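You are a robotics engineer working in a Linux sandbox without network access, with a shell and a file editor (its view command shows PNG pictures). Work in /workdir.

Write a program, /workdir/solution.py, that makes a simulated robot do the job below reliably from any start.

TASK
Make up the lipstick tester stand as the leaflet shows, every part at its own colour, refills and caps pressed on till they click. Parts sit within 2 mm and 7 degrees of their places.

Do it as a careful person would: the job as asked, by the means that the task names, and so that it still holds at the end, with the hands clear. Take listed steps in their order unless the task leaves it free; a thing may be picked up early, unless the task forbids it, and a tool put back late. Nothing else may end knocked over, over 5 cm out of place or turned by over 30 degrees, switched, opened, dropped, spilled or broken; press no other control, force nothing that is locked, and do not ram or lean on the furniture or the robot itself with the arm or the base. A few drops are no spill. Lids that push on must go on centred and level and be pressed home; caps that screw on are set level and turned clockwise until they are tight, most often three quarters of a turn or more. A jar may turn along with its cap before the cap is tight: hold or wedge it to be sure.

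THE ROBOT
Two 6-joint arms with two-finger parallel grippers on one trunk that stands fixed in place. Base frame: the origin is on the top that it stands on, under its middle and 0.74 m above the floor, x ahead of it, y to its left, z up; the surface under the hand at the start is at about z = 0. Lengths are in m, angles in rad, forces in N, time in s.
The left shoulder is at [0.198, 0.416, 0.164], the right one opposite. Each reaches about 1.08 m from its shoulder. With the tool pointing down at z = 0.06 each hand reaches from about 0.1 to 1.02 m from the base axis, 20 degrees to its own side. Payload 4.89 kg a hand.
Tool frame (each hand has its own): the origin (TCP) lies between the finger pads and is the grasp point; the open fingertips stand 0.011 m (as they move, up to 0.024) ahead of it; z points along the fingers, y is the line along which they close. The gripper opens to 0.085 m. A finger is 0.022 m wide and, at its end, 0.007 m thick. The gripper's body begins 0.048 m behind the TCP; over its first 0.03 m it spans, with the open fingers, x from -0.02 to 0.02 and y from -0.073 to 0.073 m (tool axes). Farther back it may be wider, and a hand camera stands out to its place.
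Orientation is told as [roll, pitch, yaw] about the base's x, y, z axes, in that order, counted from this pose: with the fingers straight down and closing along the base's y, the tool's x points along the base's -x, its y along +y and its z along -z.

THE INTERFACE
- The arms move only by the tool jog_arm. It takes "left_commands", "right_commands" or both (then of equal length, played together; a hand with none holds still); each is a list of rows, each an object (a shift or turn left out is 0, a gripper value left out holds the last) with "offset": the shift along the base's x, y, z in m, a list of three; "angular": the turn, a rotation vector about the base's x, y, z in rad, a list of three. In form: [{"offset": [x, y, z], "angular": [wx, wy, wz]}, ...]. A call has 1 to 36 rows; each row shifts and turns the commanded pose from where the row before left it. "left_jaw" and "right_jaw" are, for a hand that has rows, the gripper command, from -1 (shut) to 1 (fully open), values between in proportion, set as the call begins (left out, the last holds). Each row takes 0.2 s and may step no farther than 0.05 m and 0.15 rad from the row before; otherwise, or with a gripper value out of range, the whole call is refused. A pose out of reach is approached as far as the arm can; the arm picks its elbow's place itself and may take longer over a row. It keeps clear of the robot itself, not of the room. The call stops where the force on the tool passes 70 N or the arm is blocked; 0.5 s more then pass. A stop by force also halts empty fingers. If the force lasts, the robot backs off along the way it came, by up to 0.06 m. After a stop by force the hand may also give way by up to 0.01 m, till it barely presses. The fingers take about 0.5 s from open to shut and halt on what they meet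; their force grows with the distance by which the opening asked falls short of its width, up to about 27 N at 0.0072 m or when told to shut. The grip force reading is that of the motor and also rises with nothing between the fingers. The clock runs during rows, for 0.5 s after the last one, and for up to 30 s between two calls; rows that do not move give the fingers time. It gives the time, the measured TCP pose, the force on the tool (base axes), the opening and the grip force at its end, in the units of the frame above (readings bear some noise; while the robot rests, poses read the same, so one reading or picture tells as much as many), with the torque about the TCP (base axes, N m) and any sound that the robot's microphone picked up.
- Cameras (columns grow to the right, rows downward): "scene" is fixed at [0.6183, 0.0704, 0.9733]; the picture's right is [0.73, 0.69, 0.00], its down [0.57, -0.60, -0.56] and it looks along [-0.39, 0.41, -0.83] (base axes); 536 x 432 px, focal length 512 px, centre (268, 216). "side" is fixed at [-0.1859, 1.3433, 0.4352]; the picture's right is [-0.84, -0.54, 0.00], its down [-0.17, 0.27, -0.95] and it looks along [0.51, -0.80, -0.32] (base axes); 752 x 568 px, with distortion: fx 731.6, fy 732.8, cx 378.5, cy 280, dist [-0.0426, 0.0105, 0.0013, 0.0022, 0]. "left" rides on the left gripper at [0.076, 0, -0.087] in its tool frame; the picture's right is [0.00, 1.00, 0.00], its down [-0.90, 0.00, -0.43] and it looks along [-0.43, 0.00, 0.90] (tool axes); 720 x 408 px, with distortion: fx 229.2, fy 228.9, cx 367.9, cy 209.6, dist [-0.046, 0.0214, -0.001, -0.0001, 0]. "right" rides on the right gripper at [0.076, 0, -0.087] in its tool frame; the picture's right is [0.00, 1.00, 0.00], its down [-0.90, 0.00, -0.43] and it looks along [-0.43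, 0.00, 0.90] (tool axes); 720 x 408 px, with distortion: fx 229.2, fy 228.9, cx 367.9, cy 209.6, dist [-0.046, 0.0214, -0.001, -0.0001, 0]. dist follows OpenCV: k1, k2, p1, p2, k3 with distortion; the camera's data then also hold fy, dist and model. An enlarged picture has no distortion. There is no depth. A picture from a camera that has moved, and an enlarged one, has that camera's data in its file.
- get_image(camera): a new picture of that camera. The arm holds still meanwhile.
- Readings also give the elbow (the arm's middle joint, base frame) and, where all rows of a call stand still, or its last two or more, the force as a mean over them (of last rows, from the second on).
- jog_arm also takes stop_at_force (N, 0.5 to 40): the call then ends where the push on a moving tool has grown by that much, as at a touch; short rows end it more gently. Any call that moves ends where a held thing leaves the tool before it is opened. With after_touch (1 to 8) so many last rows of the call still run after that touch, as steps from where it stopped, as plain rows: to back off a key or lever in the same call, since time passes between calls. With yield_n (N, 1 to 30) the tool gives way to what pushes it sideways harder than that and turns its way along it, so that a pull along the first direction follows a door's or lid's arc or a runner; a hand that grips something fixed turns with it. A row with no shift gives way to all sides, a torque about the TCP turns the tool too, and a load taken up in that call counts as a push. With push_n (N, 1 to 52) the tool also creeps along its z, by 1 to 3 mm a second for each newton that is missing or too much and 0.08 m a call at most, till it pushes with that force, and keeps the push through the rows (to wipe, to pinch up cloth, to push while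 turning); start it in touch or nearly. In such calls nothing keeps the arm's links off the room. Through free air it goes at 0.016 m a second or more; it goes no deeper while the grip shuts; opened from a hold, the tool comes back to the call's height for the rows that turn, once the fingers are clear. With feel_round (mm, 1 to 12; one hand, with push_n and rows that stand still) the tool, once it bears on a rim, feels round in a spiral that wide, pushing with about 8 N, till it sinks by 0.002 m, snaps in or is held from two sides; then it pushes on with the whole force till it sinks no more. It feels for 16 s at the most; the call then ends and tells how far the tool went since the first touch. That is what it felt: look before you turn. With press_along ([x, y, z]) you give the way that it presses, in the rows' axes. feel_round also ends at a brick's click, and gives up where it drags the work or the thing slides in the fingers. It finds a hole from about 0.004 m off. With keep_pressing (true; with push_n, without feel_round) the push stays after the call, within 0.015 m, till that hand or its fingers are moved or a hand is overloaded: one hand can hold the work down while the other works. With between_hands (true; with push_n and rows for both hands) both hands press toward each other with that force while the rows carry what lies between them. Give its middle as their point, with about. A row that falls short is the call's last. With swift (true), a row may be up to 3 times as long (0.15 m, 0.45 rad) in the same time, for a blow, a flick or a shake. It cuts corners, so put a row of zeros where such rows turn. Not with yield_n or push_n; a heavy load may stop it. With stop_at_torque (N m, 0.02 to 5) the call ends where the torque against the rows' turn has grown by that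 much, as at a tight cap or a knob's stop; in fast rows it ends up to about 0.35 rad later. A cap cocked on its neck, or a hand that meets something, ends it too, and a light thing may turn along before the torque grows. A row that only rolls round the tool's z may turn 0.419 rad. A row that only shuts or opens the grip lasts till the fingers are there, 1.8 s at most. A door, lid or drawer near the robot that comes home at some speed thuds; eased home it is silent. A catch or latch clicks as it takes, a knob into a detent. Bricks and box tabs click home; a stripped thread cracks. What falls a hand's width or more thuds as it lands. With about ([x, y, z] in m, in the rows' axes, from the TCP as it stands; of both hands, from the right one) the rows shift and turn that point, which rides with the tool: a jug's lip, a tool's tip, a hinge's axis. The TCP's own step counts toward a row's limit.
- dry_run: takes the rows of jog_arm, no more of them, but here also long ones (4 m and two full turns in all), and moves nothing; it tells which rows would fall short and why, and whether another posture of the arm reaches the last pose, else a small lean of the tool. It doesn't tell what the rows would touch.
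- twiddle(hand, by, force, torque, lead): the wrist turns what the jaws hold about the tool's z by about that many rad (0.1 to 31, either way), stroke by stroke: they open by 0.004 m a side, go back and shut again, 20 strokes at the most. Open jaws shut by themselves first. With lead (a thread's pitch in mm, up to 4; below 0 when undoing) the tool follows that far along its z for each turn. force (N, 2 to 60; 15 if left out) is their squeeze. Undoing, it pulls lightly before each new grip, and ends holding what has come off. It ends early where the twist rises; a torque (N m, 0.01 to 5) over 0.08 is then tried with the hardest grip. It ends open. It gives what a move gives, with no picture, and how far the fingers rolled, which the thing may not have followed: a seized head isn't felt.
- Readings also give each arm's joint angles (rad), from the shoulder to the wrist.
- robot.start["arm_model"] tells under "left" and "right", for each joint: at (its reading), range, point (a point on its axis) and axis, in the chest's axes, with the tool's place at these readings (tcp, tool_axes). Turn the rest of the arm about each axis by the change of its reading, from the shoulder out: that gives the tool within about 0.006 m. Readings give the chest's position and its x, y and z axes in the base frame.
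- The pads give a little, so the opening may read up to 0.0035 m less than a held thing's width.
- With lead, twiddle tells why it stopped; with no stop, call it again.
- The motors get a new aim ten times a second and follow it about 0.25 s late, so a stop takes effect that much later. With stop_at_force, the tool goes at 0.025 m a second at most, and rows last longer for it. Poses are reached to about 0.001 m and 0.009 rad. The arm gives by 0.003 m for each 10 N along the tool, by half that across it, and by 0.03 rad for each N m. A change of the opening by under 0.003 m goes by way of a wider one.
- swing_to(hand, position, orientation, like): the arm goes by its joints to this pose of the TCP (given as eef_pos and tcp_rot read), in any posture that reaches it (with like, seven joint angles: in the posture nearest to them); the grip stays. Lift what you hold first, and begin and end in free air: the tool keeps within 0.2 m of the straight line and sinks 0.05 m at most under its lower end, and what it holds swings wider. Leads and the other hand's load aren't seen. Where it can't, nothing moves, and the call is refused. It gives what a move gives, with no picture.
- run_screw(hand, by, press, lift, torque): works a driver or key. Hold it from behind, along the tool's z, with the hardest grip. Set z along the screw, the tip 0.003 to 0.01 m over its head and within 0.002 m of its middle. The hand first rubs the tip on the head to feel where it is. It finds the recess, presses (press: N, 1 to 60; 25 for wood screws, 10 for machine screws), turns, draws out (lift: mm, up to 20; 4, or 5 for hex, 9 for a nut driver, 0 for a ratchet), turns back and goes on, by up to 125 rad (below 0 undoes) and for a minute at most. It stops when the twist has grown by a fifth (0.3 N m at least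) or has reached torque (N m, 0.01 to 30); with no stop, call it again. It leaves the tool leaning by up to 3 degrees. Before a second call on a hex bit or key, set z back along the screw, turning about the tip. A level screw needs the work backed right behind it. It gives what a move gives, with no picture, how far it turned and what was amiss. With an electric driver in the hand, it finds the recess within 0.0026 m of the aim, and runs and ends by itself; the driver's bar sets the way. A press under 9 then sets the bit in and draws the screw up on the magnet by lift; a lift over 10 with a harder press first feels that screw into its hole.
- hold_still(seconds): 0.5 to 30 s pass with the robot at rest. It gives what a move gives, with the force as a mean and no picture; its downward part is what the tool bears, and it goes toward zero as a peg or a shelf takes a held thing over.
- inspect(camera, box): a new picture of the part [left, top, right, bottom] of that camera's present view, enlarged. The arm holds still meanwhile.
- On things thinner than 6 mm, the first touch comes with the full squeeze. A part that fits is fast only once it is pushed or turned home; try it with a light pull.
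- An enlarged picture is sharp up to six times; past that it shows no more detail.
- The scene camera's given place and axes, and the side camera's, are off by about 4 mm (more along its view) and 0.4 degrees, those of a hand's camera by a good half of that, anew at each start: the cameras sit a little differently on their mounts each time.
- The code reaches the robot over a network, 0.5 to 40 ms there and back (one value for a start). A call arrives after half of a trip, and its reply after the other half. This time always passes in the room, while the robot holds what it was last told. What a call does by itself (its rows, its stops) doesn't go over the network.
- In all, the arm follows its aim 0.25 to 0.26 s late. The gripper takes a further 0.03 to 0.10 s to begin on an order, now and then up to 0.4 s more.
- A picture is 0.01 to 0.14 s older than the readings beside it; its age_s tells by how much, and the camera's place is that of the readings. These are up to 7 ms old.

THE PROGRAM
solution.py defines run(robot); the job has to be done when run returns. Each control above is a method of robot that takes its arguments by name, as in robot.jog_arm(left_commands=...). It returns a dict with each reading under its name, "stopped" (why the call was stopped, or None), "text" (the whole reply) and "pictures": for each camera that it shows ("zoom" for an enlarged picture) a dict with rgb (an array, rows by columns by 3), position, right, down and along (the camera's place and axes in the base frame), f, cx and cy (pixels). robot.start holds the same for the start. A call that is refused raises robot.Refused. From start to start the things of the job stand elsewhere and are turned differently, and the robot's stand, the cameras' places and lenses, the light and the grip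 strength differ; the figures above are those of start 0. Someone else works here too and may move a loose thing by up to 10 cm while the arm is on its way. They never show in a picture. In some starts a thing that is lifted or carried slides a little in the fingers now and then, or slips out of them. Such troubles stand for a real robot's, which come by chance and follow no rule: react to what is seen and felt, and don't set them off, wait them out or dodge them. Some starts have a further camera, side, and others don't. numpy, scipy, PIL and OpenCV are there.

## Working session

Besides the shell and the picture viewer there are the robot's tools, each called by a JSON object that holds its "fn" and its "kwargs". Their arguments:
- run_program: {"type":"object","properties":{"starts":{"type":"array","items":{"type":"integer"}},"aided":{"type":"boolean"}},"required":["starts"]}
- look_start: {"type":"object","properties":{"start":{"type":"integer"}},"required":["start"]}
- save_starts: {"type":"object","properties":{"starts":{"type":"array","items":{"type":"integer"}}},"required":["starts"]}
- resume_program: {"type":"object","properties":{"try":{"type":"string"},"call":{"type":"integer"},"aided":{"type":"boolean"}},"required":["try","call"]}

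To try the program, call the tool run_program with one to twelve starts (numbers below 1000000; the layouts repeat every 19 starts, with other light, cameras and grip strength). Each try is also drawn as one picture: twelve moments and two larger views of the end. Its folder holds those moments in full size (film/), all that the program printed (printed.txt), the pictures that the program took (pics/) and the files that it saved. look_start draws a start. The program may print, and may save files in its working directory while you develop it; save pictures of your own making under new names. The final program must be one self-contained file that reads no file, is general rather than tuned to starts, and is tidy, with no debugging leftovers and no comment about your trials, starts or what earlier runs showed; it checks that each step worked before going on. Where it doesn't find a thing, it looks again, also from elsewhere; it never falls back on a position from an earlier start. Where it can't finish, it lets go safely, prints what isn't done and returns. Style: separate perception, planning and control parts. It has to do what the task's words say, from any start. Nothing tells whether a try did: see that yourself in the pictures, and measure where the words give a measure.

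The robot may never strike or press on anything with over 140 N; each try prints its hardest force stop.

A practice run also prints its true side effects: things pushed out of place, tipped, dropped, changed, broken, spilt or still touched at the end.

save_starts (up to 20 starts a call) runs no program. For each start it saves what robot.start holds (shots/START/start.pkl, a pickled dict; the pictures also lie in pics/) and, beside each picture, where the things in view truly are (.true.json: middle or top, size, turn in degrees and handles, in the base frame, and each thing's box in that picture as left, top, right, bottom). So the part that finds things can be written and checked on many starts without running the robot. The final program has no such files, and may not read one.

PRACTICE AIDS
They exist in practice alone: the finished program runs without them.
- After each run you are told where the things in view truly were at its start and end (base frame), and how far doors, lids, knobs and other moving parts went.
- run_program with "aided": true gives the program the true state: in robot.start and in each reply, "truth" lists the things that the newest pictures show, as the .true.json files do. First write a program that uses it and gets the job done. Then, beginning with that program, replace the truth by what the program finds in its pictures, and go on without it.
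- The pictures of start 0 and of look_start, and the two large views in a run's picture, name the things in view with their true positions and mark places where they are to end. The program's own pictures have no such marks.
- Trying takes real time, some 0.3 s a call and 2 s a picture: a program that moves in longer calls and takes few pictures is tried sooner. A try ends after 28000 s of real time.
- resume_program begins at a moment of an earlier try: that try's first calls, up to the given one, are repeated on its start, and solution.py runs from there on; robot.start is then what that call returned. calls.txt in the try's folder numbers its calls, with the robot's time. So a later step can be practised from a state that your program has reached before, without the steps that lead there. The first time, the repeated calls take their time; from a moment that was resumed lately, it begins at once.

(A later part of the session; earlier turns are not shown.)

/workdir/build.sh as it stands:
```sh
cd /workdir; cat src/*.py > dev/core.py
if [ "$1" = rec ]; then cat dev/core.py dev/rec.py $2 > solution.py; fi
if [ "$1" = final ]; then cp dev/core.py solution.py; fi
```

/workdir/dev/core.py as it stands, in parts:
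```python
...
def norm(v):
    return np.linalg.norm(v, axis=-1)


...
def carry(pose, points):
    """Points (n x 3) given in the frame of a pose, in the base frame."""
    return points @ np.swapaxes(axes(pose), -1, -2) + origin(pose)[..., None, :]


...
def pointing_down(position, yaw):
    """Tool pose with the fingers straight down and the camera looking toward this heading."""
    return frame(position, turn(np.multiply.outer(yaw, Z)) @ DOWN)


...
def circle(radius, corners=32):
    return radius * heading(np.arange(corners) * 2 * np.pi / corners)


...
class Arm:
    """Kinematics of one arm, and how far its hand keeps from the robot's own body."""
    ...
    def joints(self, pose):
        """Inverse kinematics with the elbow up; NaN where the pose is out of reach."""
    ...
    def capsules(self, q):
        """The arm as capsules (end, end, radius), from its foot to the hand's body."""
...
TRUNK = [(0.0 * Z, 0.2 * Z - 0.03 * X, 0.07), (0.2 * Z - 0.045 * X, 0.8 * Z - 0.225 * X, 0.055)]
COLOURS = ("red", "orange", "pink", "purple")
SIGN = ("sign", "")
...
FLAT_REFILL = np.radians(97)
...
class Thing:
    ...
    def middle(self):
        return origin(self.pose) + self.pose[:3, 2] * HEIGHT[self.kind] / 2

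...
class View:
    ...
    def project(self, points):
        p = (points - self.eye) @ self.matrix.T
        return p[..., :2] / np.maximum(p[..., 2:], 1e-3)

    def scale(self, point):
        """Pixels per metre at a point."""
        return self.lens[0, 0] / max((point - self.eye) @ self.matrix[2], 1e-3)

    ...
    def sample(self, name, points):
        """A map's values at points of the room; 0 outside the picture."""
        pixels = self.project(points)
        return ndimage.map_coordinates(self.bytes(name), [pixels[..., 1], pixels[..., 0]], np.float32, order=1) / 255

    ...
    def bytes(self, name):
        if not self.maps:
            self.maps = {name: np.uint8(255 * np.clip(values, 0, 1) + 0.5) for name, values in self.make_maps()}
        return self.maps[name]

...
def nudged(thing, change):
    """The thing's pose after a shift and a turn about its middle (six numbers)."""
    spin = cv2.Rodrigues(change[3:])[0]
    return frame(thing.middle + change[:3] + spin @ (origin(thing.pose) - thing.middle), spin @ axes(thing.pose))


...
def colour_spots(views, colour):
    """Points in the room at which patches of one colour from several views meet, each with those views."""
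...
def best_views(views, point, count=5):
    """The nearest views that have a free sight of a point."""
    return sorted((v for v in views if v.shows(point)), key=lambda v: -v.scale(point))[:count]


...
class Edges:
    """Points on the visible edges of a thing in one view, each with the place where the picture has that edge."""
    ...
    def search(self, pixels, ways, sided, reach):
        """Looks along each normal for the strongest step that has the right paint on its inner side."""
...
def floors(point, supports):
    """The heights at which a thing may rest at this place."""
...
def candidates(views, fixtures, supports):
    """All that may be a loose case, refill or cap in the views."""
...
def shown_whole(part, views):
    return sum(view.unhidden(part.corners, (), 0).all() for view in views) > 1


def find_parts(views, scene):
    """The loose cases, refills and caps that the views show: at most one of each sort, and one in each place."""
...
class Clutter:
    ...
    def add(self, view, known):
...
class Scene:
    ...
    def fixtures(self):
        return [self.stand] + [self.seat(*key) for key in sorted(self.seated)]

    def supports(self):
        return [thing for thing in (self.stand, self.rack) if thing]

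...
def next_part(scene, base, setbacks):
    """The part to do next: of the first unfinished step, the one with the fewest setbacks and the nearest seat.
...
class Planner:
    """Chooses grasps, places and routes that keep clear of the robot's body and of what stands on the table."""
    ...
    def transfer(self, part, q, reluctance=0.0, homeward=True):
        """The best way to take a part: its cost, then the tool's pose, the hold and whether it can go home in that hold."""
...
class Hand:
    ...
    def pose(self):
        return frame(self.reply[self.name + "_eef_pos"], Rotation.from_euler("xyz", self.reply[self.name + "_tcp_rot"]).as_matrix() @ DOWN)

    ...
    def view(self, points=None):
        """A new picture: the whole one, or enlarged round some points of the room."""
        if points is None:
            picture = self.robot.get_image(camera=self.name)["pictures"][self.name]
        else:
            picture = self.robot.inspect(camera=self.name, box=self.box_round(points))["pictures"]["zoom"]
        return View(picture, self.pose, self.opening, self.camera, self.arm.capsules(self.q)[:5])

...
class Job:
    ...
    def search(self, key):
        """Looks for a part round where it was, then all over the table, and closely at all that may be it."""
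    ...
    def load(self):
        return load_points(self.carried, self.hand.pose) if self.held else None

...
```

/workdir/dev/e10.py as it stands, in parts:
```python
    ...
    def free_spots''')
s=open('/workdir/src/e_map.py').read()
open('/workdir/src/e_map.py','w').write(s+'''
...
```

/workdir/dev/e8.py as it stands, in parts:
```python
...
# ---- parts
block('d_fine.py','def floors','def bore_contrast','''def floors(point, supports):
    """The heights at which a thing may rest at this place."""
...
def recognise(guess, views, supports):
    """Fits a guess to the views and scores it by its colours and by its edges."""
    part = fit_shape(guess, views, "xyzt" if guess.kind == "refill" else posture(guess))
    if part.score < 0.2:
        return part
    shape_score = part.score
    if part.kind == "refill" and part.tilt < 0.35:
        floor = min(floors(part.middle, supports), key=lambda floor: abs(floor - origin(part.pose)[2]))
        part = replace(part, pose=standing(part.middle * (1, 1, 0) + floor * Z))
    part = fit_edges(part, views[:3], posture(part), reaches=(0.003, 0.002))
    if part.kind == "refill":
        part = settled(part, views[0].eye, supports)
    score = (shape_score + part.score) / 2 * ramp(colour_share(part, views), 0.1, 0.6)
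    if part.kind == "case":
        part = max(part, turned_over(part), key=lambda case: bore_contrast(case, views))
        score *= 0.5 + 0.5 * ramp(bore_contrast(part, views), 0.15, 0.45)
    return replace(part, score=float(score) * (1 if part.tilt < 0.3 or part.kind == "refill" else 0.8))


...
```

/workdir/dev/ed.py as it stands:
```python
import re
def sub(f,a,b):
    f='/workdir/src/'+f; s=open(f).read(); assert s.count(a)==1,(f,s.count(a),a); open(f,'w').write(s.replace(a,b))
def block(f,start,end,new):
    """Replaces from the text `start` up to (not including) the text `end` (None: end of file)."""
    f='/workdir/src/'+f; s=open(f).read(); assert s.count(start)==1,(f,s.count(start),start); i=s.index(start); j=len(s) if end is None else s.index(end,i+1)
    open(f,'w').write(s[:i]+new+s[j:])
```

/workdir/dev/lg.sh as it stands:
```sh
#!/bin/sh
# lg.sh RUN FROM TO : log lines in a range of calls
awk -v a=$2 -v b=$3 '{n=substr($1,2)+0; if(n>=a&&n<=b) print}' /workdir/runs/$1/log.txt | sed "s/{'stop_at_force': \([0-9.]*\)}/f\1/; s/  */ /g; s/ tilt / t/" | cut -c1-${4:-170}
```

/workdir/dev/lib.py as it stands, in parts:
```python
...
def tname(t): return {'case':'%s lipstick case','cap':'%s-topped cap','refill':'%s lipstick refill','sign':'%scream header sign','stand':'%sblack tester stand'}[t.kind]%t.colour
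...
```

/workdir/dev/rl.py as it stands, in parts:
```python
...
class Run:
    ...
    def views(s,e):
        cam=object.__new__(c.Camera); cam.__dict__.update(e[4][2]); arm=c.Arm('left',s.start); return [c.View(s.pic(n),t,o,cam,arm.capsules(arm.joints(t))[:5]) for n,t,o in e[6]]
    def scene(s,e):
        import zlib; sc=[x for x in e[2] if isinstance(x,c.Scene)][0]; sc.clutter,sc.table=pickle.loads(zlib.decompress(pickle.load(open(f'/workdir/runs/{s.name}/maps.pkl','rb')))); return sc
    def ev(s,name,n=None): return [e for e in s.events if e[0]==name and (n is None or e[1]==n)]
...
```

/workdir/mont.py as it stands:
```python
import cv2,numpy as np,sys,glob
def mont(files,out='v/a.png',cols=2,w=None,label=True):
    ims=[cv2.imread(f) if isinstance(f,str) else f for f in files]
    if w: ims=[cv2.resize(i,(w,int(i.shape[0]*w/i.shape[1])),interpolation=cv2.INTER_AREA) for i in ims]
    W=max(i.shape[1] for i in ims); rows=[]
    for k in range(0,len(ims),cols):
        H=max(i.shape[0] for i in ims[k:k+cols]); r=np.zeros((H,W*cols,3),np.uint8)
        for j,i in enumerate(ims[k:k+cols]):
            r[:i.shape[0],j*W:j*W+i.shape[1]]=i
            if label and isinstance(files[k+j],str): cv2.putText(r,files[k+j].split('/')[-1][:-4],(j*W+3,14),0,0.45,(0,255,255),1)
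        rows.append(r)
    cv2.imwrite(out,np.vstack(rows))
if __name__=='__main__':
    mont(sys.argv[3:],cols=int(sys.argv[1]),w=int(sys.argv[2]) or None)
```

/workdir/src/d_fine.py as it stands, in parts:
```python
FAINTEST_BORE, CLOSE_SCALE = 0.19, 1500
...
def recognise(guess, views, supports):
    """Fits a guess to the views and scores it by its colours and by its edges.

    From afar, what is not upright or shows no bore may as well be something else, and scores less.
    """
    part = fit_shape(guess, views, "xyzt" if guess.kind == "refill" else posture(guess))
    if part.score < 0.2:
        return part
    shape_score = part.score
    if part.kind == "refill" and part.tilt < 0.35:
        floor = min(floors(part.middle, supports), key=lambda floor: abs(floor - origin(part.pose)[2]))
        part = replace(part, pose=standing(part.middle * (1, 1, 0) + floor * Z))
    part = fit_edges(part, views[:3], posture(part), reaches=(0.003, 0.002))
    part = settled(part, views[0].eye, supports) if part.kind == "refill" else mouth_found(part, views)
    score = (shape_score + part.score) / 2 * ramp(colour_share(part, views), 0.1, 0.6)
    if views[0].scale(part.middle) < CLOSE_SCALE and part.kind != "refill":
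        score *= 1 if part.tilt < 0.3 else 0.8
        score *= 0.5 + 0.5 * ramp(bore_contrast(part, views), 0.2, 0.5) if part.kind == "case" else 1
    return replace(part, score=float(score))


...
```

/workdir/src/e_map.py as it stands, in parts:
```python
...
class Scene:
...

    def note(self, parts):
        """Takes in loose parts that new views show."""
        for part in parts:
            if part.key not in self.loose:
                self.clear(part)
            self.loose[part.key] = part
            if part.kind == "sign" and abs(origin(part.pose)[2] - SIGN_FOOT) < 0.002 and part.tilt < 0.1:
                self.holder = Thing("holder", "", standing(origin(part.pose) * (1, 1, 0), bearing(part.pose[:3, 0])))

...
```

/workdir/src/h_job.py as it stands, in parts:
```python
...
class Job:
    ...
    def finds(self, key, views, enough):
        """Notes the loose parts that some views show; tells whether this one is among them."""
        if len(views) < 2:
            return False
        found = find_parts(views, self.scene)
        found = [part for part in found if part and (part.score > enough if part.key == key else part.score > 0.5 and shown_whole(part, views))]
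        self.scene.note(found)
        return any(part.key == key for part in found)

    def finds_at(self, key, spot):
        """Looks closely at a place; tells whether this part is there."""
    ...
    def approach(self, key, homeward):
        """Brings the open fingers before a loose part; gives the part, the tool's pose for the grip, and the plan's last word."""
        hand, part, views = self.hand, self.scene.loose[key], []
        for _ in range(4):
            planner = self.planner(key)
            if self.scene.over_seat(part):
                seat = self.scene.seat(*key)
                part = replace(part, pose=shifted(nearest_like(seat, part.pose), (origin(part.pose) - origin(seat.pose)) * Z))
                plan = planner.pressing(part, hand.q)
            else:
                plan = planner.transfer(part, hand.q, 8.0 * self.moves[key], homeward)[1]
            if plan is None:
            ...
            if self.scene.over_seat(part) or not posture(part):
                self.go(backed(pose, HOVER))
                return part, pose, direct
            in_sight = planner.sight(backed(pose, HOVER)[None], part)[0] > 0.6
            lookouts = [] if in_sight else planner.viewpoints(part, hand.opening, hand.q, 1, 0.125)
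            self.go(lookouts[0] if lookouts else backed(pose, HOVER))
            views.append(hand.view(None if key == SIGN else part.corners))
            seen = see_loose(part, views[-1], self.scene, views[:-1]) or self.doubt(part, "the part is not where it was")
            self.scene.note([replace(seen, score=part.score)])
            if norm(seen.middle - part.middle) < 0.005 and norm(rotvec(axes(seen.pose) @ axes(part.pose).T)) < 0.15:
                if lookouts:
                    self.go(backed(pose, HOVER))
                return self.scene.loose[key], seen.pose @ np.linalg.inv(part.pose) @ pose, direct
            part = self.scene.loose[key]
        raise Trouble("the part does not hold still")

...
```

```bash
cd /workdir/dev; export OMP_NUM_THREADS=1; sh lg.sh 025_start120 0 350 2500 | grep -E 'find_parts|see_loose' | awk '{n=$1; m=split($0,a,";"); for(i=1;i<=m;i++) if(a[i]~/purple refill/) print n, a[i]}' | cut -c1-140; cat > g20.py <<'EOF'
from rl import *
from core import *
# g20.py RUN EVENT CALL... : input and output of single-view fits, drawn
R=Run(sys.argv[1]); ims=[]
for n in sys.argv[3:]:
  for e in R.ev(sys.argv[2],int(n))[:1]:
    v=R.view(e); part=e[2][0]; seen=e[3] or part; T=e[5].get(tname(part))
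    print(n,'in',part.middle.round(4),part.pose[:3,2].round(2),'%.2f'%part.score,'out',seen.middle.round(4),seen.pose[:3,2].round(2),'%.2f'%seen.score,T and (T['centre'],T['tilt']))
    p=np.int32(v.project(seen.middle)); h=int(0.045*v.scale(seen.middle)); x,y=np.clip(p-h,0,None); im=v.rgb[...,::-1].copy(); raw=im.copy()
    for t,colr in((part,(255,0,0)),(seen,(0,255,0))):
        E=Edges(t,v,0.001)
        for q in v.project(carry(t.pose,E.points)): cv2.circle(im,tuple(np.int32(q+.5)),0,colr,-1)
    ims.append(cv2.resize(im[y:y+2*h,x:x+2*h],(330,330)))
mont(ims,'/workdir/v/a.png',3,w=330)
EOF
python g20.py 025_start120 see_loose 345 181 197 201 216 219
```

```text
#31  purple refill 0.49 err (-0.9 0.1 0.7) tilt 2/0
#35  purple refill 0.49 err (-0.9 0.1 0.7) tilt 2/0
#158  purple refill 0.46 err (-1.3 0.5 0.8) tilt 3/0
#178  purple refill 0.50 err (2.5 -8.7 0.9) tilt 23/0
#288  purple refill 0.44 err (-2.2 1.5 1.1) tilt 6/0
#300  purple refill 0.44 err (-2.2 1.5 1.1) tilt 6/0
#345 #345 671s see_loose purple refill s0.43 d(-2.0 3.7 -0.4) a(-4.0 -1.2 0.3) err (0.6 -5.0 0.5) t28/0
345 in [0.2975 0.3703 0.0399] [-0.07  0.39  0.92] 0.50 out [0.2956 0.374  0.0395] [-0.09  0.45  0.89] 0.43 ([0.295, 0.379, 0.039], 0)
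181 in [0.212  0.6708 0.037 ] [0.1 1.  0. ] 0.56 out [0.2117 0.6706 0.037 ] [0.09 1.   0.  ] 0.51 ([0.212, 0.669, 0.033], 45)
197 in [0.134 0.768 0.018] [0. 0. 1.] 0.59 out [0.144  0.7632 0.018 ] [ 0.  0. -1.] 0.40 ([0.143, 0.763, 0.011], 90)
201 in [0.1392 0.7663 0.018 ] [ 0.  0. -1.] 0.59 out [0.1391 0.7655 0.018 ] [ 0.  0. -1.] 0.41 ([0.143, 0.763, 0.011], 90)
216 in [0.134 0.84  0.011] [0.71 0.71 0.  ] 0.66 out [0.1232 0.8288 0.011 ] [-0.67 -0.74 -0.  ] 0.49 ([0.128, 0.834, 0.018], 180)
219 in [0.1232 0.8288 0.011 ] [-0.67 -0.74 -0.  ] 0.66 out [0.1319 0.8381 0.011 ] [0.71 0.7  0.  ] 0.56 ([0.128, 0.834, 0.018], 180)
```

View /workdir/v/a.png

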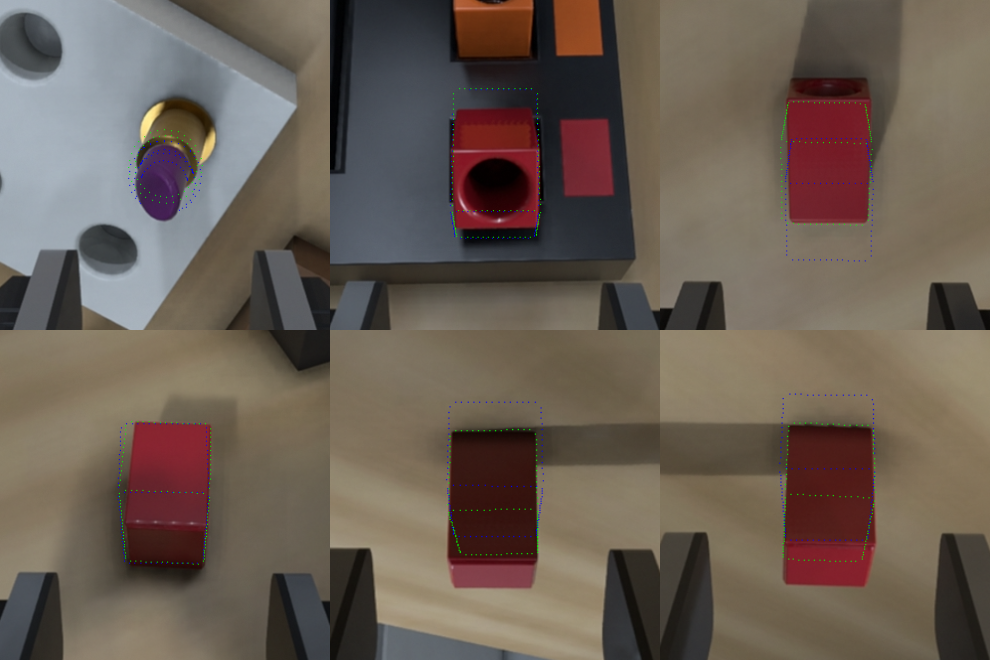

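```bash
cd /workdir/dev; export OMP_NUM_THREADS=1; python - <<'EOF'
import re,glob,numpy as np
from collections import defaultdict
D=defaultdict(list)
for f in sorted(glob.glob('/workdir/runs/0[12][0-9]_*/log.txt')):
    if int(f.split('/')[3][:3])<12: continue
    for l in open(f):
        m=re.search(r'see_loose (?:\w+ )?(\w+) s([\d.]+) .*err \((\S+) (\S+) (\S+)\) tilt (\d+)/(\d+)',l)
        if m:
            e=np.array([float(m[i]) for i in(3,4,5)]); ok=np.linalg.norm(e)<3.2 and abs(int(m[6])-int(m[7]))<10
            D[m[1],ok].append(float(m[2]))
for k in sorted(D): print(k,len(D[k]),np.percentile(D[k],[0,2,5,10,25,50,75,90,100]).round(2))
EOF
cat > g11.py <<'EOF'
from rl import *
from core import *
# g11.py RUN CALL NAME : the views of a find_parts event round the true place of a part, with colour maps
R=Run(sys.argv[1]); e=R.ev('find_parts',int(sys.argv[2]))[0]; V=R.views(e); sc=R.scene(e); col,kind=sys.argv[3].split()
T=e[5][tname(Thing(kind,col,None))]; c0=np.array(T['centre']); N=best_views(V,c0,4); ims=[]; ms=[]; print(T,'rack',sc.rack and sc.rack.middle, len(V),len(N))
for v in N:
    p=np.int32(v.project(c0)); h=int(0.05*v.scale(c0)); x,y=np.clip(p-h,0,None); cr=lambda a:cv2.resize(a[y:y+2*h,x:x+2*h],(300,300),interpolation=cv2.INTER_NEAREST)
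    ims.append(cr(v.rgb[...,::-1])); ms.append(cr(np.dstack([v.bytes(col),v.bytes('gold'),v.bytes('any')-v.bytes(col)])))
mont(ims+ms,'/workdir/v/a.png',len(N),w=240)
for point,near in colour_spots(V,col):
    if norm(point-c0)<0.05: print('spot',point.round(3),len(near),'scale %.0f'%near[0].scale(point),{n:round(float(sum(v.sample(n,point+circle(0.002,6)).sum() for v in best_views(V,point,4))),1) for n in COLOURS},floors(point,sc.supports()))
for r in candidates(V,sc.fixtures(),sc.supports()):
    if norm(r.middle-c0)<0.04 and r.score>0.1: print('  ',r.name,'%.2f'%r.score,np.round(1e3*(r.middle-c0),1),'t%.0f'%np.degrees(r.tilt))
EOF
python g11.py 025_start120 239 "red case"
```

```text
('cap', True) 149 [0.64 0.69 0.74 0.79 0.82 0.85 0.87 0.88 0.92]
('case', np.False_) 18 [0.28 0.3  0.32 0.37 0.4  0.52 0.56 0.58 0.73]
('case', True) 268 [0.31 0.5  0.54 0.56 0.67 0.85 0.95 0.97 0.97]
('refill', np.False_) 11 [0.26 0.28 0.3  0.35 0.36 0.38 0.44 0.59 0.85]
('refill', True) 206 [0.6  0.65 0.68 0.73 0.78 0.84 0.89 0.92 0.94]
('sign', np.False_) 3 [0.56 0.56 0.57 0.57 0.59 0.62 0.68 0.71 0.73]
('sign', True) 30 [0.73 0.75 0.79 0.86 0.96 0.97 0.98 0.98 0.98]
{'name': 'red lipstick case', 'centre': [0.128, 0.834, 0.018], 'size': [0.022, 0.022, 0.036], 'yaw': 135.0, 'tilt': 180, 'foot_top_z': [0.0, 0.036]} rack [0.272  0.3535 0.014 ] 3 3
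spot [ 0.134  0.834 -0.   ] 2 scale 2440 {'red': 12.6, 'orange': 2.8, 'pink': 0.0, 'purple': 0.0} [0.0]
spot [ 0.124  0.84  -0.001] 2 scale 2316 {'red': 15.8, 'orange': 1.1, 'pink': 0.0, 'purple': 0.0} [0.0]
```

View /workdir/v/a.png

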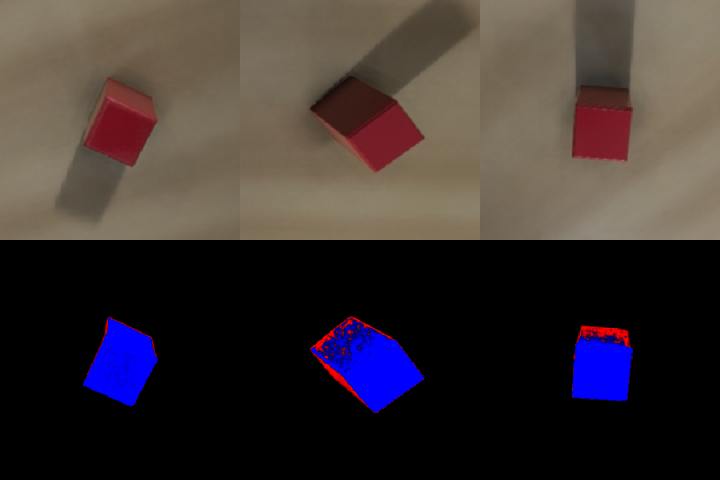

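```bash
cd /workdir; sed -n 1,152p src/c_see.py; sed -n 290,350p src/c_see.py
```

```text
# ======================================================================================
# Perception
# ======================================================================================

WOOD = np.exp([0.17, 0.0, -0.29])


def ramp(x, start, end):
    return np.clip((x - start) / (end - start), 0, 1)


def band(x, low, high, soft):
    return ramp(x, low - soft, low + soft) * ramp(x, high + soft, high - soft)


class Camera:
    """The hand camera: its seat on the tool and its colour balance, both learnt from its pictures."""

    def __init__(self, picture, tool):
        self.told = self.offset = given_axes(picture).T @ (picture["position"] - origin(tool))
        self.mount, self.twist = axes(tool).T @ given_axes(picture), np.zeros(3)
        self.gain = np.ones(3, np.float32) / 120

    def balance(self, views):
        """Scales the channels so that the wooden table gets one fixed colour."""
        pixels = np.concatenate([v.rgb[:v.rgb.shape[0] // 2:3, ::3].reshape(-1, 3) for v in views]) + 1.0
        warmth = np.log(pixels[:, 0] / pixels[:, 2])
        wood = (warmth > 0.2) & (pixels.sum(1) > 150)
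        for _ in range(3):
            wood = (abs(warmth - np.median(warmth[wood])) < 0.12) & (pixels.sum(1) > 150)
        self.gain = np.float32(WOOD / np.median(pixels[wood] / pixels[wood, 1:2], 0) / np.median(pixels[wood, 1]))


def given_axes(picture):
    u, _, v = np.linalg.svd(np.array([picture["right"], picture["down"], picture["along"]]).T)
    return u @ v


class View:
    """A picture of the hand camera, free of distortion, with soft maps of what each pixel shows."""

    def __init__(self, picture, tool, opening, camera, arm=()):
        self.tool, self.opening, self.camera, self.arm, self.given = tool, opening, camera, arm, given_axes(picture)
        self.lens = np.array([[picture["f"], 0, picture["cx"]], [0, picture.get("fy", picture["f"]), picture["cy"]], [0, 0, 1]])
        self.rgb, self.maps, self.found = np.ascontiguousarray(picture["rgb"]), {}, {}
        if "dist" in picture:
            self.rgb = cv2.undistort(self.rgb, self.lens, np.array(picture["dist"], float))
        self.size = np.array(self.rgb.shape[1::-1])

    @property
    def eye(self):
        return origin(self.tool) + self.given @ self.camera.offset

    @property
    def matrix(self):
        """Takes a point, counted from the eye, to homogeneous pixels."""
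        return self.lens @ (self.given @ cv2.Rodrigues(self.camera.twist)[0]).T

    def project(self, points):
        p = (points - self.eye) @ self.matrix.T
        return p[..., :2] / np.maximum(p[..., 2:], 1e-3)

    def scale(self, point):
        """Pixels per metre at a point."""
        return self.lens[0, 0] / max((point - self.eye) @ self.matrix[2], 1e-3)

    def faces(self, points):
        return ((points - self.eye) @ self.matrix[2]).min() > 0.01

    def rays(self, pixels):
        return unit(np.c_[pixels, np.ones(len(pixels))] @ np.linalg.inv(self.matrix).T)

    def on_level(self, pixels, height):
        rays = self.rays(pixels)
        return self.eye + rays * ((height - self.eye[2]) / np.minimum(rays[:, 2], -1e-3))[:, None]

    def sample(self, name, points):
        """A map's values at points of the room; 0 outside the picture."""
        pixels = self.project(points)
        return ndimage.map_coordinates(self.bytes(name), [pixels[..., 1], pixels[..., 0]], np.float32, order=1) / 255

    def behind_hand(self, points):
        to_tool = np.linalg.inv(self.tool)
        eye, points = carry(to_tool, self.eye[None])[0], carry(to_tool, points)
        return np.any([solid.hides(eye, points, 0.001) for solid in hand_solids(self.opening)[1:]], 0)

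    def unhidden(self, points, others, margin):
        """Which points are in the picture, with neither the hand nor one of some things before them."""
        hidden = np.any([self.behind_hand(points)] + [other.hides(self.eye, points, margin) for other in others], 0)
        return ~hidden & (abs(self.project(points) - self.size / 2) < self.size / 2 - 4).all(1)

    def shows(self, point):
        """Whether a point is in the picture, with neither the hand nor the arm before it."""
        sight = np.linspace(self.eye, point, 20)
        return ((point - self.eye) @ self.matrix[2] > 0.05 and self.sample("open", point[None])[0] > 0.5
                and all(segment_distance(sight, a, b).min() > 0.75 * radius for a, b, radius in self.arm))

    def balanced(self):
        return cv2.GaussianBlur(np.float32(self.rgb), (0, 0), 0.6) * self.camera.gain

    def bytes(self, name):
        if not self.maps:
            self.maps = {name: np.uint8(255 * np.clip(values, 0, 1) + 0.5) for name, values in self.make_maps()}
        return self.maps[name]

    def __getitem__(self, name):
        return self.bytes(name) * np.float32(1 / 255)

    def make_maps(self):
        """For each pixel: how clear of the hand it is, how light, and how like each paint."""
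        mask = np.ones(self.rgb.shape[:2], np.float32)
        for solid in hand_solids(self.opening):
            corners = carry(self.tool, solid.points)
            if self.faces(corners):
                cv2.fillConvexPoly(mask, cv2.convexHull(np.int32(self.project(corners))), 0)
        r, g, b = cv2.split(self.balanced())
        total = r + g + b + 0.1
        hue, strength, light = np.degrees(np.arctan2(b - g, r - g)), np.hypot(b - g, r - g) / total, total / 3
        colours = {
            "red": band(hue, -14, 7, 2) * ramp(strength, 0.17, 0.26),
            "orange": band(hue, -38, -15, 2) * ramp(strength, 0.16, 0.22),
            "pink": band(hue, -2, 26, 3) * band(strength - 0.1 * ramp(hue, 6, 10) * ramp(strength, 0.2, 0.3), 0.09, 0.27, 0.025),
            "purple": band(hue, 27, 80, 3) * ramp(strength, 0.06, 0.11)}
        yield from colours.items()
        yield "any", np.max(list(colours.values()), 0)
        yield "open", mask
        yield "light", light / 2
        yield "gold", band(hue, -75, -40, 2) * ramp(strength, 0.15, 0.19)
        yield "table", band(hue, -68, -42, 3) * band(strength, 0.075, 0.15, 0.012) * ramp(light, 0.25, 0.35)
        yield "grey", ramp(strength, 0.085, 0.06)
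        yield "pale", ramp(strength, 0.08, 0.06) * ramp(light, 0.5, 0.7)
        yield "brown", band(hue, -44, -12, 3) * band(strength, 0.055, 0.18, 0.015) * ramp(light, 0.75, 0.6)

    def without(self, outlines):
        """A copy in which the pixels within some outlines in the room tell nothing."""
        view, mask = copy.copy(self), np.ones_like(self.bytes("open"))
        for points in filter(self.faces, outlines):
            cv2.fillConvexPoly(mask, cv2.convexHull(np.int32(self.project(points))), 0)
        view.maps = {name: values if name == "light" else values * mask for name, values in self.maps.items()}
        return view

    def patches(self, colour):
        """The middle pixels of the patches of one colour."""
        if colour not in self.found:
            mask = cv2.morphologyEx(np.uint8(self[colour] > 0.5), cv2.MORPH_OPEN, np.ones((3, 3), np.uint8))
            _, _, stats, middles = cv2.connectedComponentsWithStats(mask)
            self.found[colour] = middles[1:][stats[1:, 4] >= 12]
        return self.found[colour]


        marks = [(colour, point) for colour in COLOURS for point in view.on_level(view.patches(colour), STAND_TOP)]
        for (colour, a), (other, b) in itertools.permutations(marks, 2):
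            steps = int(round(norm(b - a) / PITCH))
            if colour != other and 1 <= steps <= 3 and abs(norm(b - a) - steps * PITCH) < 0.004:
                for first in range(4 - steps):
                    if not colours or (colours[first], colours[first + steps]) == (colour, other):
                        poses.append(standing(a, bearing(b - a)) @ frame((-slot_x(first), -SWATCH_Y, -STAND_TOP)))
    if not poses:
        return None, colours
    scores = stand_likeness(np.array(poses), views, colours)
    stand = Thing("stand", "", poses[scores.argmax()], scores.max())
    shares = np.array([sum(v.sample(colour, swatch_middles(stand.pose)) for v in views) for colour in COLOURS])
    order = max(itertools.permutations(range(4)), key=lambda p: shares[p, range(4)].sum())
    return (stand if stand.score > 0.35 else None), colours or [COLOURS[k] for k in order]


class Grid:
    """Square cells over a part of the table."""

    def __init__(self, low, high, cell):
        self.low, self.cell = np.array(low[:2], float), cell
        self.shape = tuple(int(n) for n in np.ceil((np.array(high[:2]) - self.low) / cell))[::-1]

    def cells(self, points):
        return (points[..., :2] - self.low) / self.cell

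    def point(self, row, column):
        return np.r_[self.low + self.cell * np.array([column, row]), 0]

    def warp(self, view, image, height):
        """A view's map as it lies on the level plane at this height."""
        plane = view.matrix @ np.c_[self.cell * X, self.cell * Y, np.r_[self.low, height] - view.eye]
        warped = cv2.warpPerspective(image, plane, self.shape[::-1], flags=cv2.INTER_LINEAR | cv2.WARP_INVERSE_MAP)
        depth = plane[2, 0] * np.arange(self.shape[1]) + plane[2, 1] * np.arange(self.shape[0])[:, None] + plane[2, 2]
        return warped * (depth > 0.03)


TABLE_GRID = Grid((-0.25, -0.6), (0.85, 1.2), 0.003)


def find_sign(views):
    """The header sign: a pale upright plate in a brown holder."""
    brown = np.sort([TABLE_GRID.warp(v, v["brown"], 0.012) for v in views], 0)[-3:].mean(0)
    smooth = cv2.GaussianBlur(np.float32(brown), (0, 0), 7)
    peaks = np.argwhere((smooth == ndimage.maximum_filter(smooth, 25)) & (smooth > 0.1))
    plate = np.array([(x, 0, z) for x in np.linspace(-0.064, 0.064, 5) for z in (0.03, 0.06, 0.092)])
    ledge = np.array([(x, y, 0.012) for x in np.linspace(-0.068, 0.068, 5) for y in (-0.012, 0.012)])
    signs = []
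    for peak in sorted(peaks, key=lambda p: -smooth[tuple(p)])[:6]:
        centre = TABLE_GRID.point(*peak)
        near = best_views(views, centre + 0.05 * Z, 6)
        if len(near) < 2:
            continue
        yaw, far, aside = (a.ravel() for a in np.meshgrid(np.radians(np.arange(0, 180, 4)), np.linspace(-0.05, 0.05, 11), np.linspace(-0.016, 0.016, 9)))
        poses = standing(centre + SIGN_FOOT * Z + far[:, None] * heading(yaw) + aside[:, None] * heading(yaw + np.pi / 2), yaw)
        pale = np.mean([(v.sample("pale", carry(poses, plate)) - v.sample("table", carry(poses, plate))).mean(1) for v in near], 0)
        held = np.mean([v.sample("brown", carry(poses, ledge)).mean(1) for v in near], 0)
        best = np.argmax(pale + 2 * held)
        sign = fit_shape(Thing("sign", "", poses[best]), near, "xyw")
        signs.append(replace(sign, score=min(sign.score, 2 * held[best])))
    return max((sign for sign in signs if sign.score > 0.15), key=lambda sign: sign.score, default=None)
```

```bash
cd /workdir/dev; export OMP_NUM_THREADS=1; cat > /tmp/e.py <<'EOF'
import sys; sys.path.insert(0,'/workdir/dev')
from ed import *
sub('c_see.py','''            mask = cv2.morphologyEx(np.uint8(self[colour] > 0.5), cv2.MORPH_OPEN, np.ones((3, 3), np.uint8))
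            _, _, stats, middles = cv2.connectedComponentsWithStats(mask)
            self.found[colour] = middles[1:][stats[1:, 4] >= 12]
''','''            zoom = max(1, round(self.lens[0, 0] / 230))
            mask = cv2.morphologyEx(np.uint8(self[colour] > 0.5), cv2.MORPH_CLOSE, np.ones((2 * zoom - 1,) * 2, np.uint8))
            _, _, stats, middles = cv2.connectedComponentsWithStats(cv2.morphologyEx(mask, cv2.MORPH_OPEN, np.ones((3, 3), np.uint8)))
            self.found[colour] = middles[1:][stats[1:, 4] >= 12 * zoom ** 2]
''')
sub('h_job.py','''        hand, part, views = self.hand, self.scene.loose[key], []
        for _ in range(4):''','''        hand, part, views, examined = self.hand, self.scene.loose[key], [], key == SIGN
        for _ in range(5):''')
sub('h_job.py','''            self.scene.note([replace(seen, score=part.score)])
            if norm(seen.middle''','''            self.scene.note([replace(seen, score=part.score)])
            if seen.score < 0.6 and not examined:
                examined = True
                self.finds_at(key, seen)
            elif norm(seen.middle''')
sub('h_job.py','''        found = find_parts(views, self.scene)
        found = [part for part in found if part and (part.score > enough if part.key == key else part.score > 0.5 and shown_whole(part, views))]
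''','''        found = [part for part in find_parts(views, self.scene)
                 if (part.score > enough if part.key == key else self.scene.is_news(part) and shown_whole(part, views))]
''')
sub('e_map.py','''    def note(self, parts):''','''    def is_news(self, part):
        """Whether a part is seen well, and either in a new place or better than before."""
        known = self.loose.get(part.key)
        return part.score > 0.5 and (not known or norm(part.middle - known.middle) > 0.012 or part.score > known.score + 0.05)

    def note(self, parts):''')
EOF
python /tmp/e.py; cd ..; sh build.sh; cd dev; python g11.py 025_start120 239 "red case";  python g11.py 025_start120 178 "purple refill"; python g11.py 025_start120 178 "red case"
```

```text
{'name': 'red lipstick case', 'centre': [0.128, 0.834, 0.018], 'size': [0.022, 0.022, 0.036], 'yaw': 135.0, 'tilt': 180, 'foot_top_z': [0.0, 0.036]} rack [0.272  0.3535 0.014 ] 3 3
spot [0.127 0.834 0.026] 3 scale 2775 {'red': 17.8, 'orange': 0.0, 'pink': 0.0, 'purple': 0.0} [0.0]
   red case 0.41 [-0.3  1.2  0. ] t180
   red case 0.65 [-0.4 -0.5  0. ] t180
   red case 0.65 [-0.4 -0.5  0. ] t180
   red case 0.55 [-0.5 -0.6 -0.1] t180
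   red case 0.55 [-0.5 -0.6 -0.8] t179
   red case 0.56 [-0.5 -0.6 -0.9] t179
{'name': 'purple lipstick refill', 'centre': [0.295, 0.379, 0.039], 'size': [0.021, 0.021, 0.063], 'yaw': -87.0, 'tilt': 0, 'foot_top_z': [0.008, 0.071]} rack [0.272  0.3535 0.014 ] 4 2
spot [0.296 0.375 0.057] 2 scale 732 {'red': 0.0, 'orange': 0.0, 'pink': 0.0, 'purple': 12.0} [0.028, 0.008]
   purple case 0.17 [-0.5 -4.7  7. ] t0
   purple case 0.18 [-0.2 -4.5  7. ] t0
   purple case 0.18 [-1.2 -5.   7. ] t0
   purple refill 0.27 [ 1.5 25.6 19.9] t91
   purple refill 0.50 [ 2.5 -8.7  0.9] t23
   purple refill 0.47 [ 1.1 -3.9  0.7] t2
{'name': 'red lipstick case', 'centre': [0.212, 0.669, 0.033], 'size': [0.022, 0.022, 0.036], 'yaw': 176.0, 'tilt': 45, 'foot_top_z': [0.013, 0.054]} rack [0.272  0.3535 0.014 ] 4 4
spot [0.208 0.67  0.037] 4 scale 914 {'red': 21.4, 'orange': 0.0, 'pink': 0.3, 'purple': 0.0} [0.026, 0.012]
spot [0.185 0.665 0.026] 2 scale 910 {'red': 24.0, 'orange': 0.0, 'pink': 0.0, 'purple': 0.0} [0.026]
   red case 0.33 [-0.1  3.3 11. ] t0
   red case 0.33 [-2.8  5.3 11. ] t0
   red case 0.35 [-2.6  4.7 11. ] t0
   red case 0.25 [-5.9  2.5  4. ] t90
   red case 0.14 [-4.1  1.   4. ] t90
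   red case 0.56 [-0.   1.8  4. ] t90
   red case 0.15 [-3.4  1.   4. ] t90
   red case 0.44 [-0.2  4.  -3. ] t0
   red case 0.17 [-3.2  1.6 -3. ] t0
   red case 0.22 [-2.6  2.9 -3. ] t0
```

```bash
cd /workdir/dev; export OMP_NUM_THREADS=1; cat > /tmp/e.py <<'EOF'
import sys; sys.path.insert(0,'/workdir/dev')
from ed import *
sub('d_fine.py','''    if views[0].scale(part.middle) < CLOSE_SCALE and part.kind != "refill":
''','''    if part.kind == "refill":
        score *= 1 if part.tilt < 0.15 or abs(part.tilt - FLAT_REFILL) < 0.01 else 0.85
    elif views[0].scale(part.middle) < CLOSE_SCALE:
''')
sub('d_fine.py','''    From afar, what is not upright or shows no bore may as well be something else, and scores less.
''','''    A leaning refill scores less; so does, from afar, a case or cap that is not upright or shows no bore.
''')
EOF
python /tmp/e.py; cd ..; sh build.sh; cd dev; python - <<'EOF'
from rl import *
for n,cs in (('025_start120',(168,169)),('025_start125',(127,128))):
    R=Run(n)
    for k in cs: c=R.calls[k-1]; print(k,c[0],len(c[1]['left_commands']),c[2]['stopped'],c[2]['left_gripper_width'],c[2]['left_eef_pos'])
EOF
```

```text
168 jog_arm 21 None 0.0 [0.212, 0.664, 0.1578]
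169 jog_arm 4 stopped in row 2 (left hand): the held thing left the tool; the commanded pose is now the measured one 0.0 [0.2126, 0.6681, 0.1665]
127 jog_arm 18 None 0.0054 [0.2418, 0.736, 0.1585]
128 jog_arm 4 stopped in row 3 (left hand): the held thing left the tool; the commanded pose is now the measured one 0.0001 [0.2407, 0.7422, 0.1717]
```

```bash
cd /workdir/dev; ls; head -c 1800 db.py; echo; cat chaos.py; grep -c "not in the fingers" ../runs/02[45]*/log.txt
```

```text
a.txt
b.txt
c1.py
c2.py
c3.py
c4.py
chaos.py
col.pkl
core.py
db.py
e1.py
e10.py
e2.py
e3.py
e4.py
e5.py
e6.py
e7.py
e8.py
e9.py
ed.py
ev.sh
f1.py
f2.py
f3.py
g1.py
g10.py
g11.py
g12.py
g13.py
g14.py
g15.py
g16.py
g17.py
g18.py
g19.py
g2.py
g20.py
g3.py
g3b.py
g4.py
g5.py
g6.py
g7.py
g8.py
g9.py
h0.py
h1.py
h2.py
h3.py
held.pkl
k_lean.py
k_sign.py
lg.sh
lib.py
m1.py
m2.py
m3.py
mkscenes.py
mkstate.py
o1.txt
o2.txt
p1.py
pk.py
pl1.py
pl2.py
rec.py
resume.py
rl.py
s1.py
s2.py
s3.py
s4.py
s5.py
scenes.pkl
sh.py
sl.py
state.pkl
survey_run.py
t0.py
t1.py
t_kin.py
tr.py
v1.py
x0.py
x1.py
# drop benchmark for the planner
from lib import *
from core import *
import time,copy
S=pickle.load(open('scenes.pkl','rb'))
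def sample(i):
    rng=np.random.default_rng(i); s=i%19; sc0,start,_=S[s]; sc0.searched=[]; sc=replace(sc0,loose=dict(sc0.loose),seated=set()); arm,rarm=Arm('left',start),Arm('right',start)
    others=TRUNK+rarm.capsules(np.array([0.5,0,1.05,2.62,np.pi/2,0.6]))
    for _ in range(rng.integers(0,12)):
        k=next_part(sc,arm.base,Counter()); sc.loose.pop(k); sc.seated.add(k)
    k=next_part(sc,arm.base,Counter()); p=sc.loose[k]; H=sc.relief(k); kind=k[0]
    while 1:
        a,b=(p.middle-arm.base)[:2],(sc.seat(*k).middle-arm.base)[:2]; t=np.clip(rng.uniform(-.15,1.15),0,1)
        m=arm.base*(1,1,0)+max(.2,(1-t)*norm(a)+t*norm(b))*heading((1-t)*bearing(a)+t*bearing(b))+np.r_[rng.normal(0,.06,2),0]; way=heading(rng.uniform(0,6.283)); u=rng.random()
        if kind=='refill': way=np.sin(FLAT_REFILL)*way+np.cos(FLAT_REFILL)*Z
        n=replace(p,pose=along(m-HEIGHT[kind]/2*way,way))
        if kind!='refill' and u<.25: n=replace(p,pose=standing(m,rng.uniform(0,6.3))); n=turned_over(n) if u<.1 else n
        n.pose=shifted(n.pose,-n.corners[:,2].min()*Z); f=footprint(n.corners)
        if not H[f].any() and sc.table[f].all() and norm((n.corners-arm.base)[:,:2]).min()>.093 and m[0]>0: break
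    sc.loose[k]=n
    return sc,arm,others,k
def solve_(i):
    sc,arm,others,k=sample(i); cur=arm.joints(pointing_down(np.array([.36,.42,.24]),0.)); p0=sc.loose[k]; o=[]; t0=time.time()
    for rep in range(7):
        p=sc.loose[k]; P=Planner(arm,others,sc,k); c,b=P.transfer(p,cur,8*rep)
        if b is None:
            bl=P.blocker(p,cur)
            if bl:
                P=Planner(arm,others,sc,bl.key); b=P.transfer(bl,cur,0,False)[1]
                if b:

# ---- practice only: drops on purpose
_P, _KINDS = 0.55, ('case', 'refill', 'cap')
_rng = np.random.default_rng(); _drops = Counter()
_go = Job.try_to_go
def _chaos_go(self, goal):
    if self.held and self.held.kind in _KINDS and _drops[self.held.key] < 2 and self.__dict__.get('_last') is not self.held:
        self._last = self.held
        legs = self.planner().route(self.hand.aim, goal, self.hand.opening, self.load())
        if legs and _rng.random() < _P:
            _drops[self.held.key] += 1; rows = []
            for k, leg in enumerate(legs): rows += self.hand.rows_along(leg, FAST if k == 1 else GENTLE) + [{}]
            n = int(_rng.integers(3, len(rows) + 1)); self.hand.play(rows[:n])
            self.hand.play((rows[n:] + [{}, {}])[:2], left_jaw=float(2 * (self.hand.opening + 0.012) / FULL_OPENING - 1)); self.hand.set_opening(0); self.hand.aim = self.hand.pose
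            _log('DROP', self.held.name, n, len(rows), _f(self.carried.middle, 1, 3)); self.check_grip()
    return _go(self, goal)
Job.try_to_go = _chaos_go
../runs/024_start110/log.txt:0
../runs/024_start111/log.txt:0
../runs/024_start112/log.txt:0
../runs/024_start113/log.txt:1
../runs/024_start114/log.txt:2
../runs/024_start115/log.txt:1
../runs/024_start116/log.txt:0
../runs/024_start117/log.txt:0
../runs/025_start118/log.txt:0
../runs/025_start119/log.txt:0
../runs/025_start120/log.txt:2
../runs/025_start121/log.txt:0
../runs/025_start122/log.txt:1
../runs/025_start123/log.txt:0
../runs/025_start124/log.txt:0
../runs/025_start125/log.txt:2
../runs/025_start126/log.txt:1
../runs/025_start127/log.txt:2
```

```bash
cd /workdir/dev; export OMP_NUM_THREADS=1; tail -c +1801 db.py; (timeout 500 python db.py 0 150 > /tmp/d1.txt & timeout 500 python db.py 150 300 > /tmp/d2.txt; wait); cat /tmp/d1.txt /tmp/d2.txt | cut -c1-150 | tail -50
```

```text
 o.append('CLEAR'); sc.loose[bl.key]=replace(bl,pose=P.setting_down(bl,b[1].pose,cur)[1]); continue
            o.append('NONE'); break
        if b[2]: o.append('c%.0f'%c); break
        g=P.setting_down(p,b[1].pose,cur)[1]; sc.loose[k]=replace(p,pose=g); o.append('c%.0f %s'%(c,'stand' if g[2,2]>.5 else 'lay'))
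    else: o.append('LOOP')
    return o,p0,arm,time.time()-t0
if __name__=='__main__':
    ids=range(*map(int,sys.argv[1:4])) if len(sys.argv)==4 else eval(sys.argv[1]); n=Counter(); T=0
    for i in ids:
        o,p,arm,t=solve_(i); T=max(T,t); n[o[-1] if o[-1] in('NONE','LOOP') else 'clear' if 'CLEAR' in o else len(o)]+=1
        if o[-1] in('NONE','LOOP'): d=p.middle-arm.base; print(i,p.kind,p.middle[:2].round(2),'r%.2f'%norm(d[:2]),'t%.0f'%np.degrees(p.tilt),'dir%.0f'%np.degrees(wrap(bearing(p.pose[:3,2])-bearing(d))),o,flush=True)
    print(dict(n),'worst %.0fs'%T)Traceback (most recent call last):
  File "/workdir/dev/db.py", line 38, in <module>
    for i in ids:
             ^^^
TypeError: 'int' object is not iterable
Traceback (most recent call last):
  File "/workdir/dev/db.py", line 38, in <module>
    for i in ids:
             ^^^
TypeError: 'int' object is not iterable
```

```bash
cd /workdir/dev; export OMP_NUM_THREADS=1; (timeout 560 python db.py 0 300 2 > /tmp/d1.txt & timeout 560 python db.py 1 300 2 > /tmp/d2.txt; wait); cat /tmp/d1.txt /tmp/d2.txt | cut -c1-150 | tail -50
```

```text
198 refill [0.25 0.26] r0.25 t97 dir-127 ['NONE']
{1: 75, 2: 72, 'clear': 1, 'NONE': 1, 3: 1} worst 11s
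31 refill [0.21 0.2 ] r0.27 t97 dir-61 ['NONE']
109 refill [0.26 0.39] r0.20 t97 dir8 ['NONE']
{1: 85, 2: 60, 'NONE': 2, 'clear': 1, 3: 2} worst 8s
```

```bash
cd /workdir/dev; export OMP_NUM_THREADS=1; (python pl1.py 0 1 2 3 4 5 6 7 8 9 > /tmp/d1.txt & python pl1.py 10 11 12 13 14 15 16 17 18 > /tmp/d2.txt; wait); cat /tmp/d1.txt /tmp/d2.txt | cut -c1-260
```

```text
0 4/0s v3  orange refill c6.1/3.4 l68 d1.2; sign c1.0/0.4 l-10 d0.0
1 6/0s v3 pole 0.060 0.052 orange case c15.3/1.6 l50 d3.6; sign c1.6/1.3 l-10 d0.0
2 5/0s v3  sign c1.1/0.4 l-10 d0.0
3 4/0s v3  sign c1.1/0.4 l-10 d0.0
4 5/0s v3  pink case c5.1/2.2 l50 d0.7; sign c1.0/0.4 l-10 d0.0
5 4/0s v3 pole 0.099 0.162 sign c0.9/0.4 l-10 d0.0
6 6/1s v3  orange refill c17.3/1.5 l68 d4.0 STAND; orange refill c0.7/0.5 l0 d0.0; sign c1.5/0.8 l-10 d0.0
7 4/0s v3  sign c1.0/0.4 l-10 d0.0
8 6/1s v3  orange refill c14.3/2.0 l68 d2.2 STAND; orange refill c1.2/1.0 l10 d0.0; sign c0.9/0.4 l-10 d0.0
9 5/0s v3  sign c0.9/0.4 l-10 d0.0
151 MB
10 6/1s v3  orange refill c8.9/4.5 l75 d1.0; sign c1.1/0.4 l-10 d0.0
11 4/0s v3  sign c1.1/0.4 l-10 d0.0
12 6/1s v3  purple refill c13.2/1.7 l68 d2.2 STAND; purple refill c0.7/0.4 l10 d0.0; sign c1.0/0.7 l-10 d0.0
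13 5/0s v3  purple case c6.9/1.0 l50 d3.6; sign c1.1/0.4 l-10 d0.0
14 4/0s v3  sign c0.9/0.4 l-10 d0.0
15 5/0s v3  sign c1.2/0.4 l-10 d0.0
16 5/0s v3  sign c0.9/0.4 l-10 d0.0
17 5/0s v3  sign c1.1/0.4 l-10 d0.0
18 5/0s v3  orange refill c6.1/2.9 l60 d1.0; sign c1.0/0.4 l-10 d0.0
157 MB
```

```bash
cd /workdir/dev; export OMP_NUM_THREADS=1; cat > pl3.py <<'EOF'
from lib import *
from core import *
S=pickle.load(open('scenes.pkl','rb'))
for s,k in [[(1,('case','orange')),(6,('refill','orange')),(8,('refill','orange'))],[(12,('refill','purple')),(13,('case','purple')),(10,('refill','orange')),(4,('case','pink'))]][int(sys.argv[1])]:
    sc0,start,_=S[s]; arm,rarm=Arm('left',start),Arm('right',start); others=TRUNK+rarm.capsules(np.array([0.5,0,1.05,2.62,np.pi/2,0.6])); q=arm.joints(pointing_down(np.array([.36,.42,.24]),0.))
    sc0.searched=[]; out=[]
    while (n:=next_part(sc0,arm.base,Counter()))!=k: sc0.loose.pop(n); sc0.seated.add(n)
    rng=np.random.default_rng(0); j=lambda t,w=0.03: t and replace(t,pose=nudged(t,np.r_[rng.normal(0,.0012,2),0,0,0,rng.normal(0,w)]))
    for i in range(24):
        sc=replace(sc0,loose={a:j(b) for a,b in sc0.loose.items()},rack=j(sc0.rack,.01),stand=j(sc0.stand,.005))
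        out.append(Planner(arm,others,sc,k).transfer(sc.loose[k],q)[0])
    print(s,k,sc0.loose[k].middle.round(3),np.sort(out).round(0),flush=True)
EOF
(python pl3.py 0 > /tmp/d1.txt & python pl3.py 1 > /tmp/d2.txt; wait); cat /tmp/d1.txt /tmp/d2.txt
```

```text
1 ('case', 'orange') [0.157 0.389 0.018] [ 9. 10. 11. 11. 13. 13. 14. 15. 15. 15. 15. 16. 16. inf inf inf inf inf inf inf inf inf inf inf]
6 ('refill', 'orange') [0.192 0.346 0.01 ] [16. 17. 17. 17. 17. 17. 17. 17. 17. 17. 18. 18. 18. 18. 22. 22. 22. 22. 22. 22. 22. 22. 22. 37.]
8 ('refill', 'orange') [0.159 0.266 0.009] [11. 11. 12. 14. 14. 14. 14. 14. 14. 14. 14. 14. 14. 15. 15. 15. 15. 15. 15. 16. 16. 16. 18. 18.]
12 ('refill', 'purple') [0.336 0.344 0.018] [ 9. 10. 11. 11. 11. 12. 12. 12. 13. 13. 13. 13. 13. 13. 13. 13. 13. 13. 13. 13. 13. 13. 14. 15.]
13 ('case', 'purple') [0.426 0.663 0.018] [5. 5. 6. 6. 6. 7. 7. 7. 7. 7. 7. 7. 7. 7. 7. 7. 7. 7. 7. 7. 7. 7. 9. 9.]
10 ('refill', 'orange') [0.18  0.316 0.009] [7. 8. 8. 8. 8. 8. 8. 8. 8. 8. 8. 8. 8. 8. 8. 8. 9. 9. 9. 9. 9. 9. 9. 9.]
4 ('case', 'pink') [0.46  0.722 0.018] [5. 5. 5. 5. 5. 5. 5. 5. 5. 5. 5. 5. 5. 5. 6. 6. 6. 6. 6. 6. 6. 6. 6. 6.]
```

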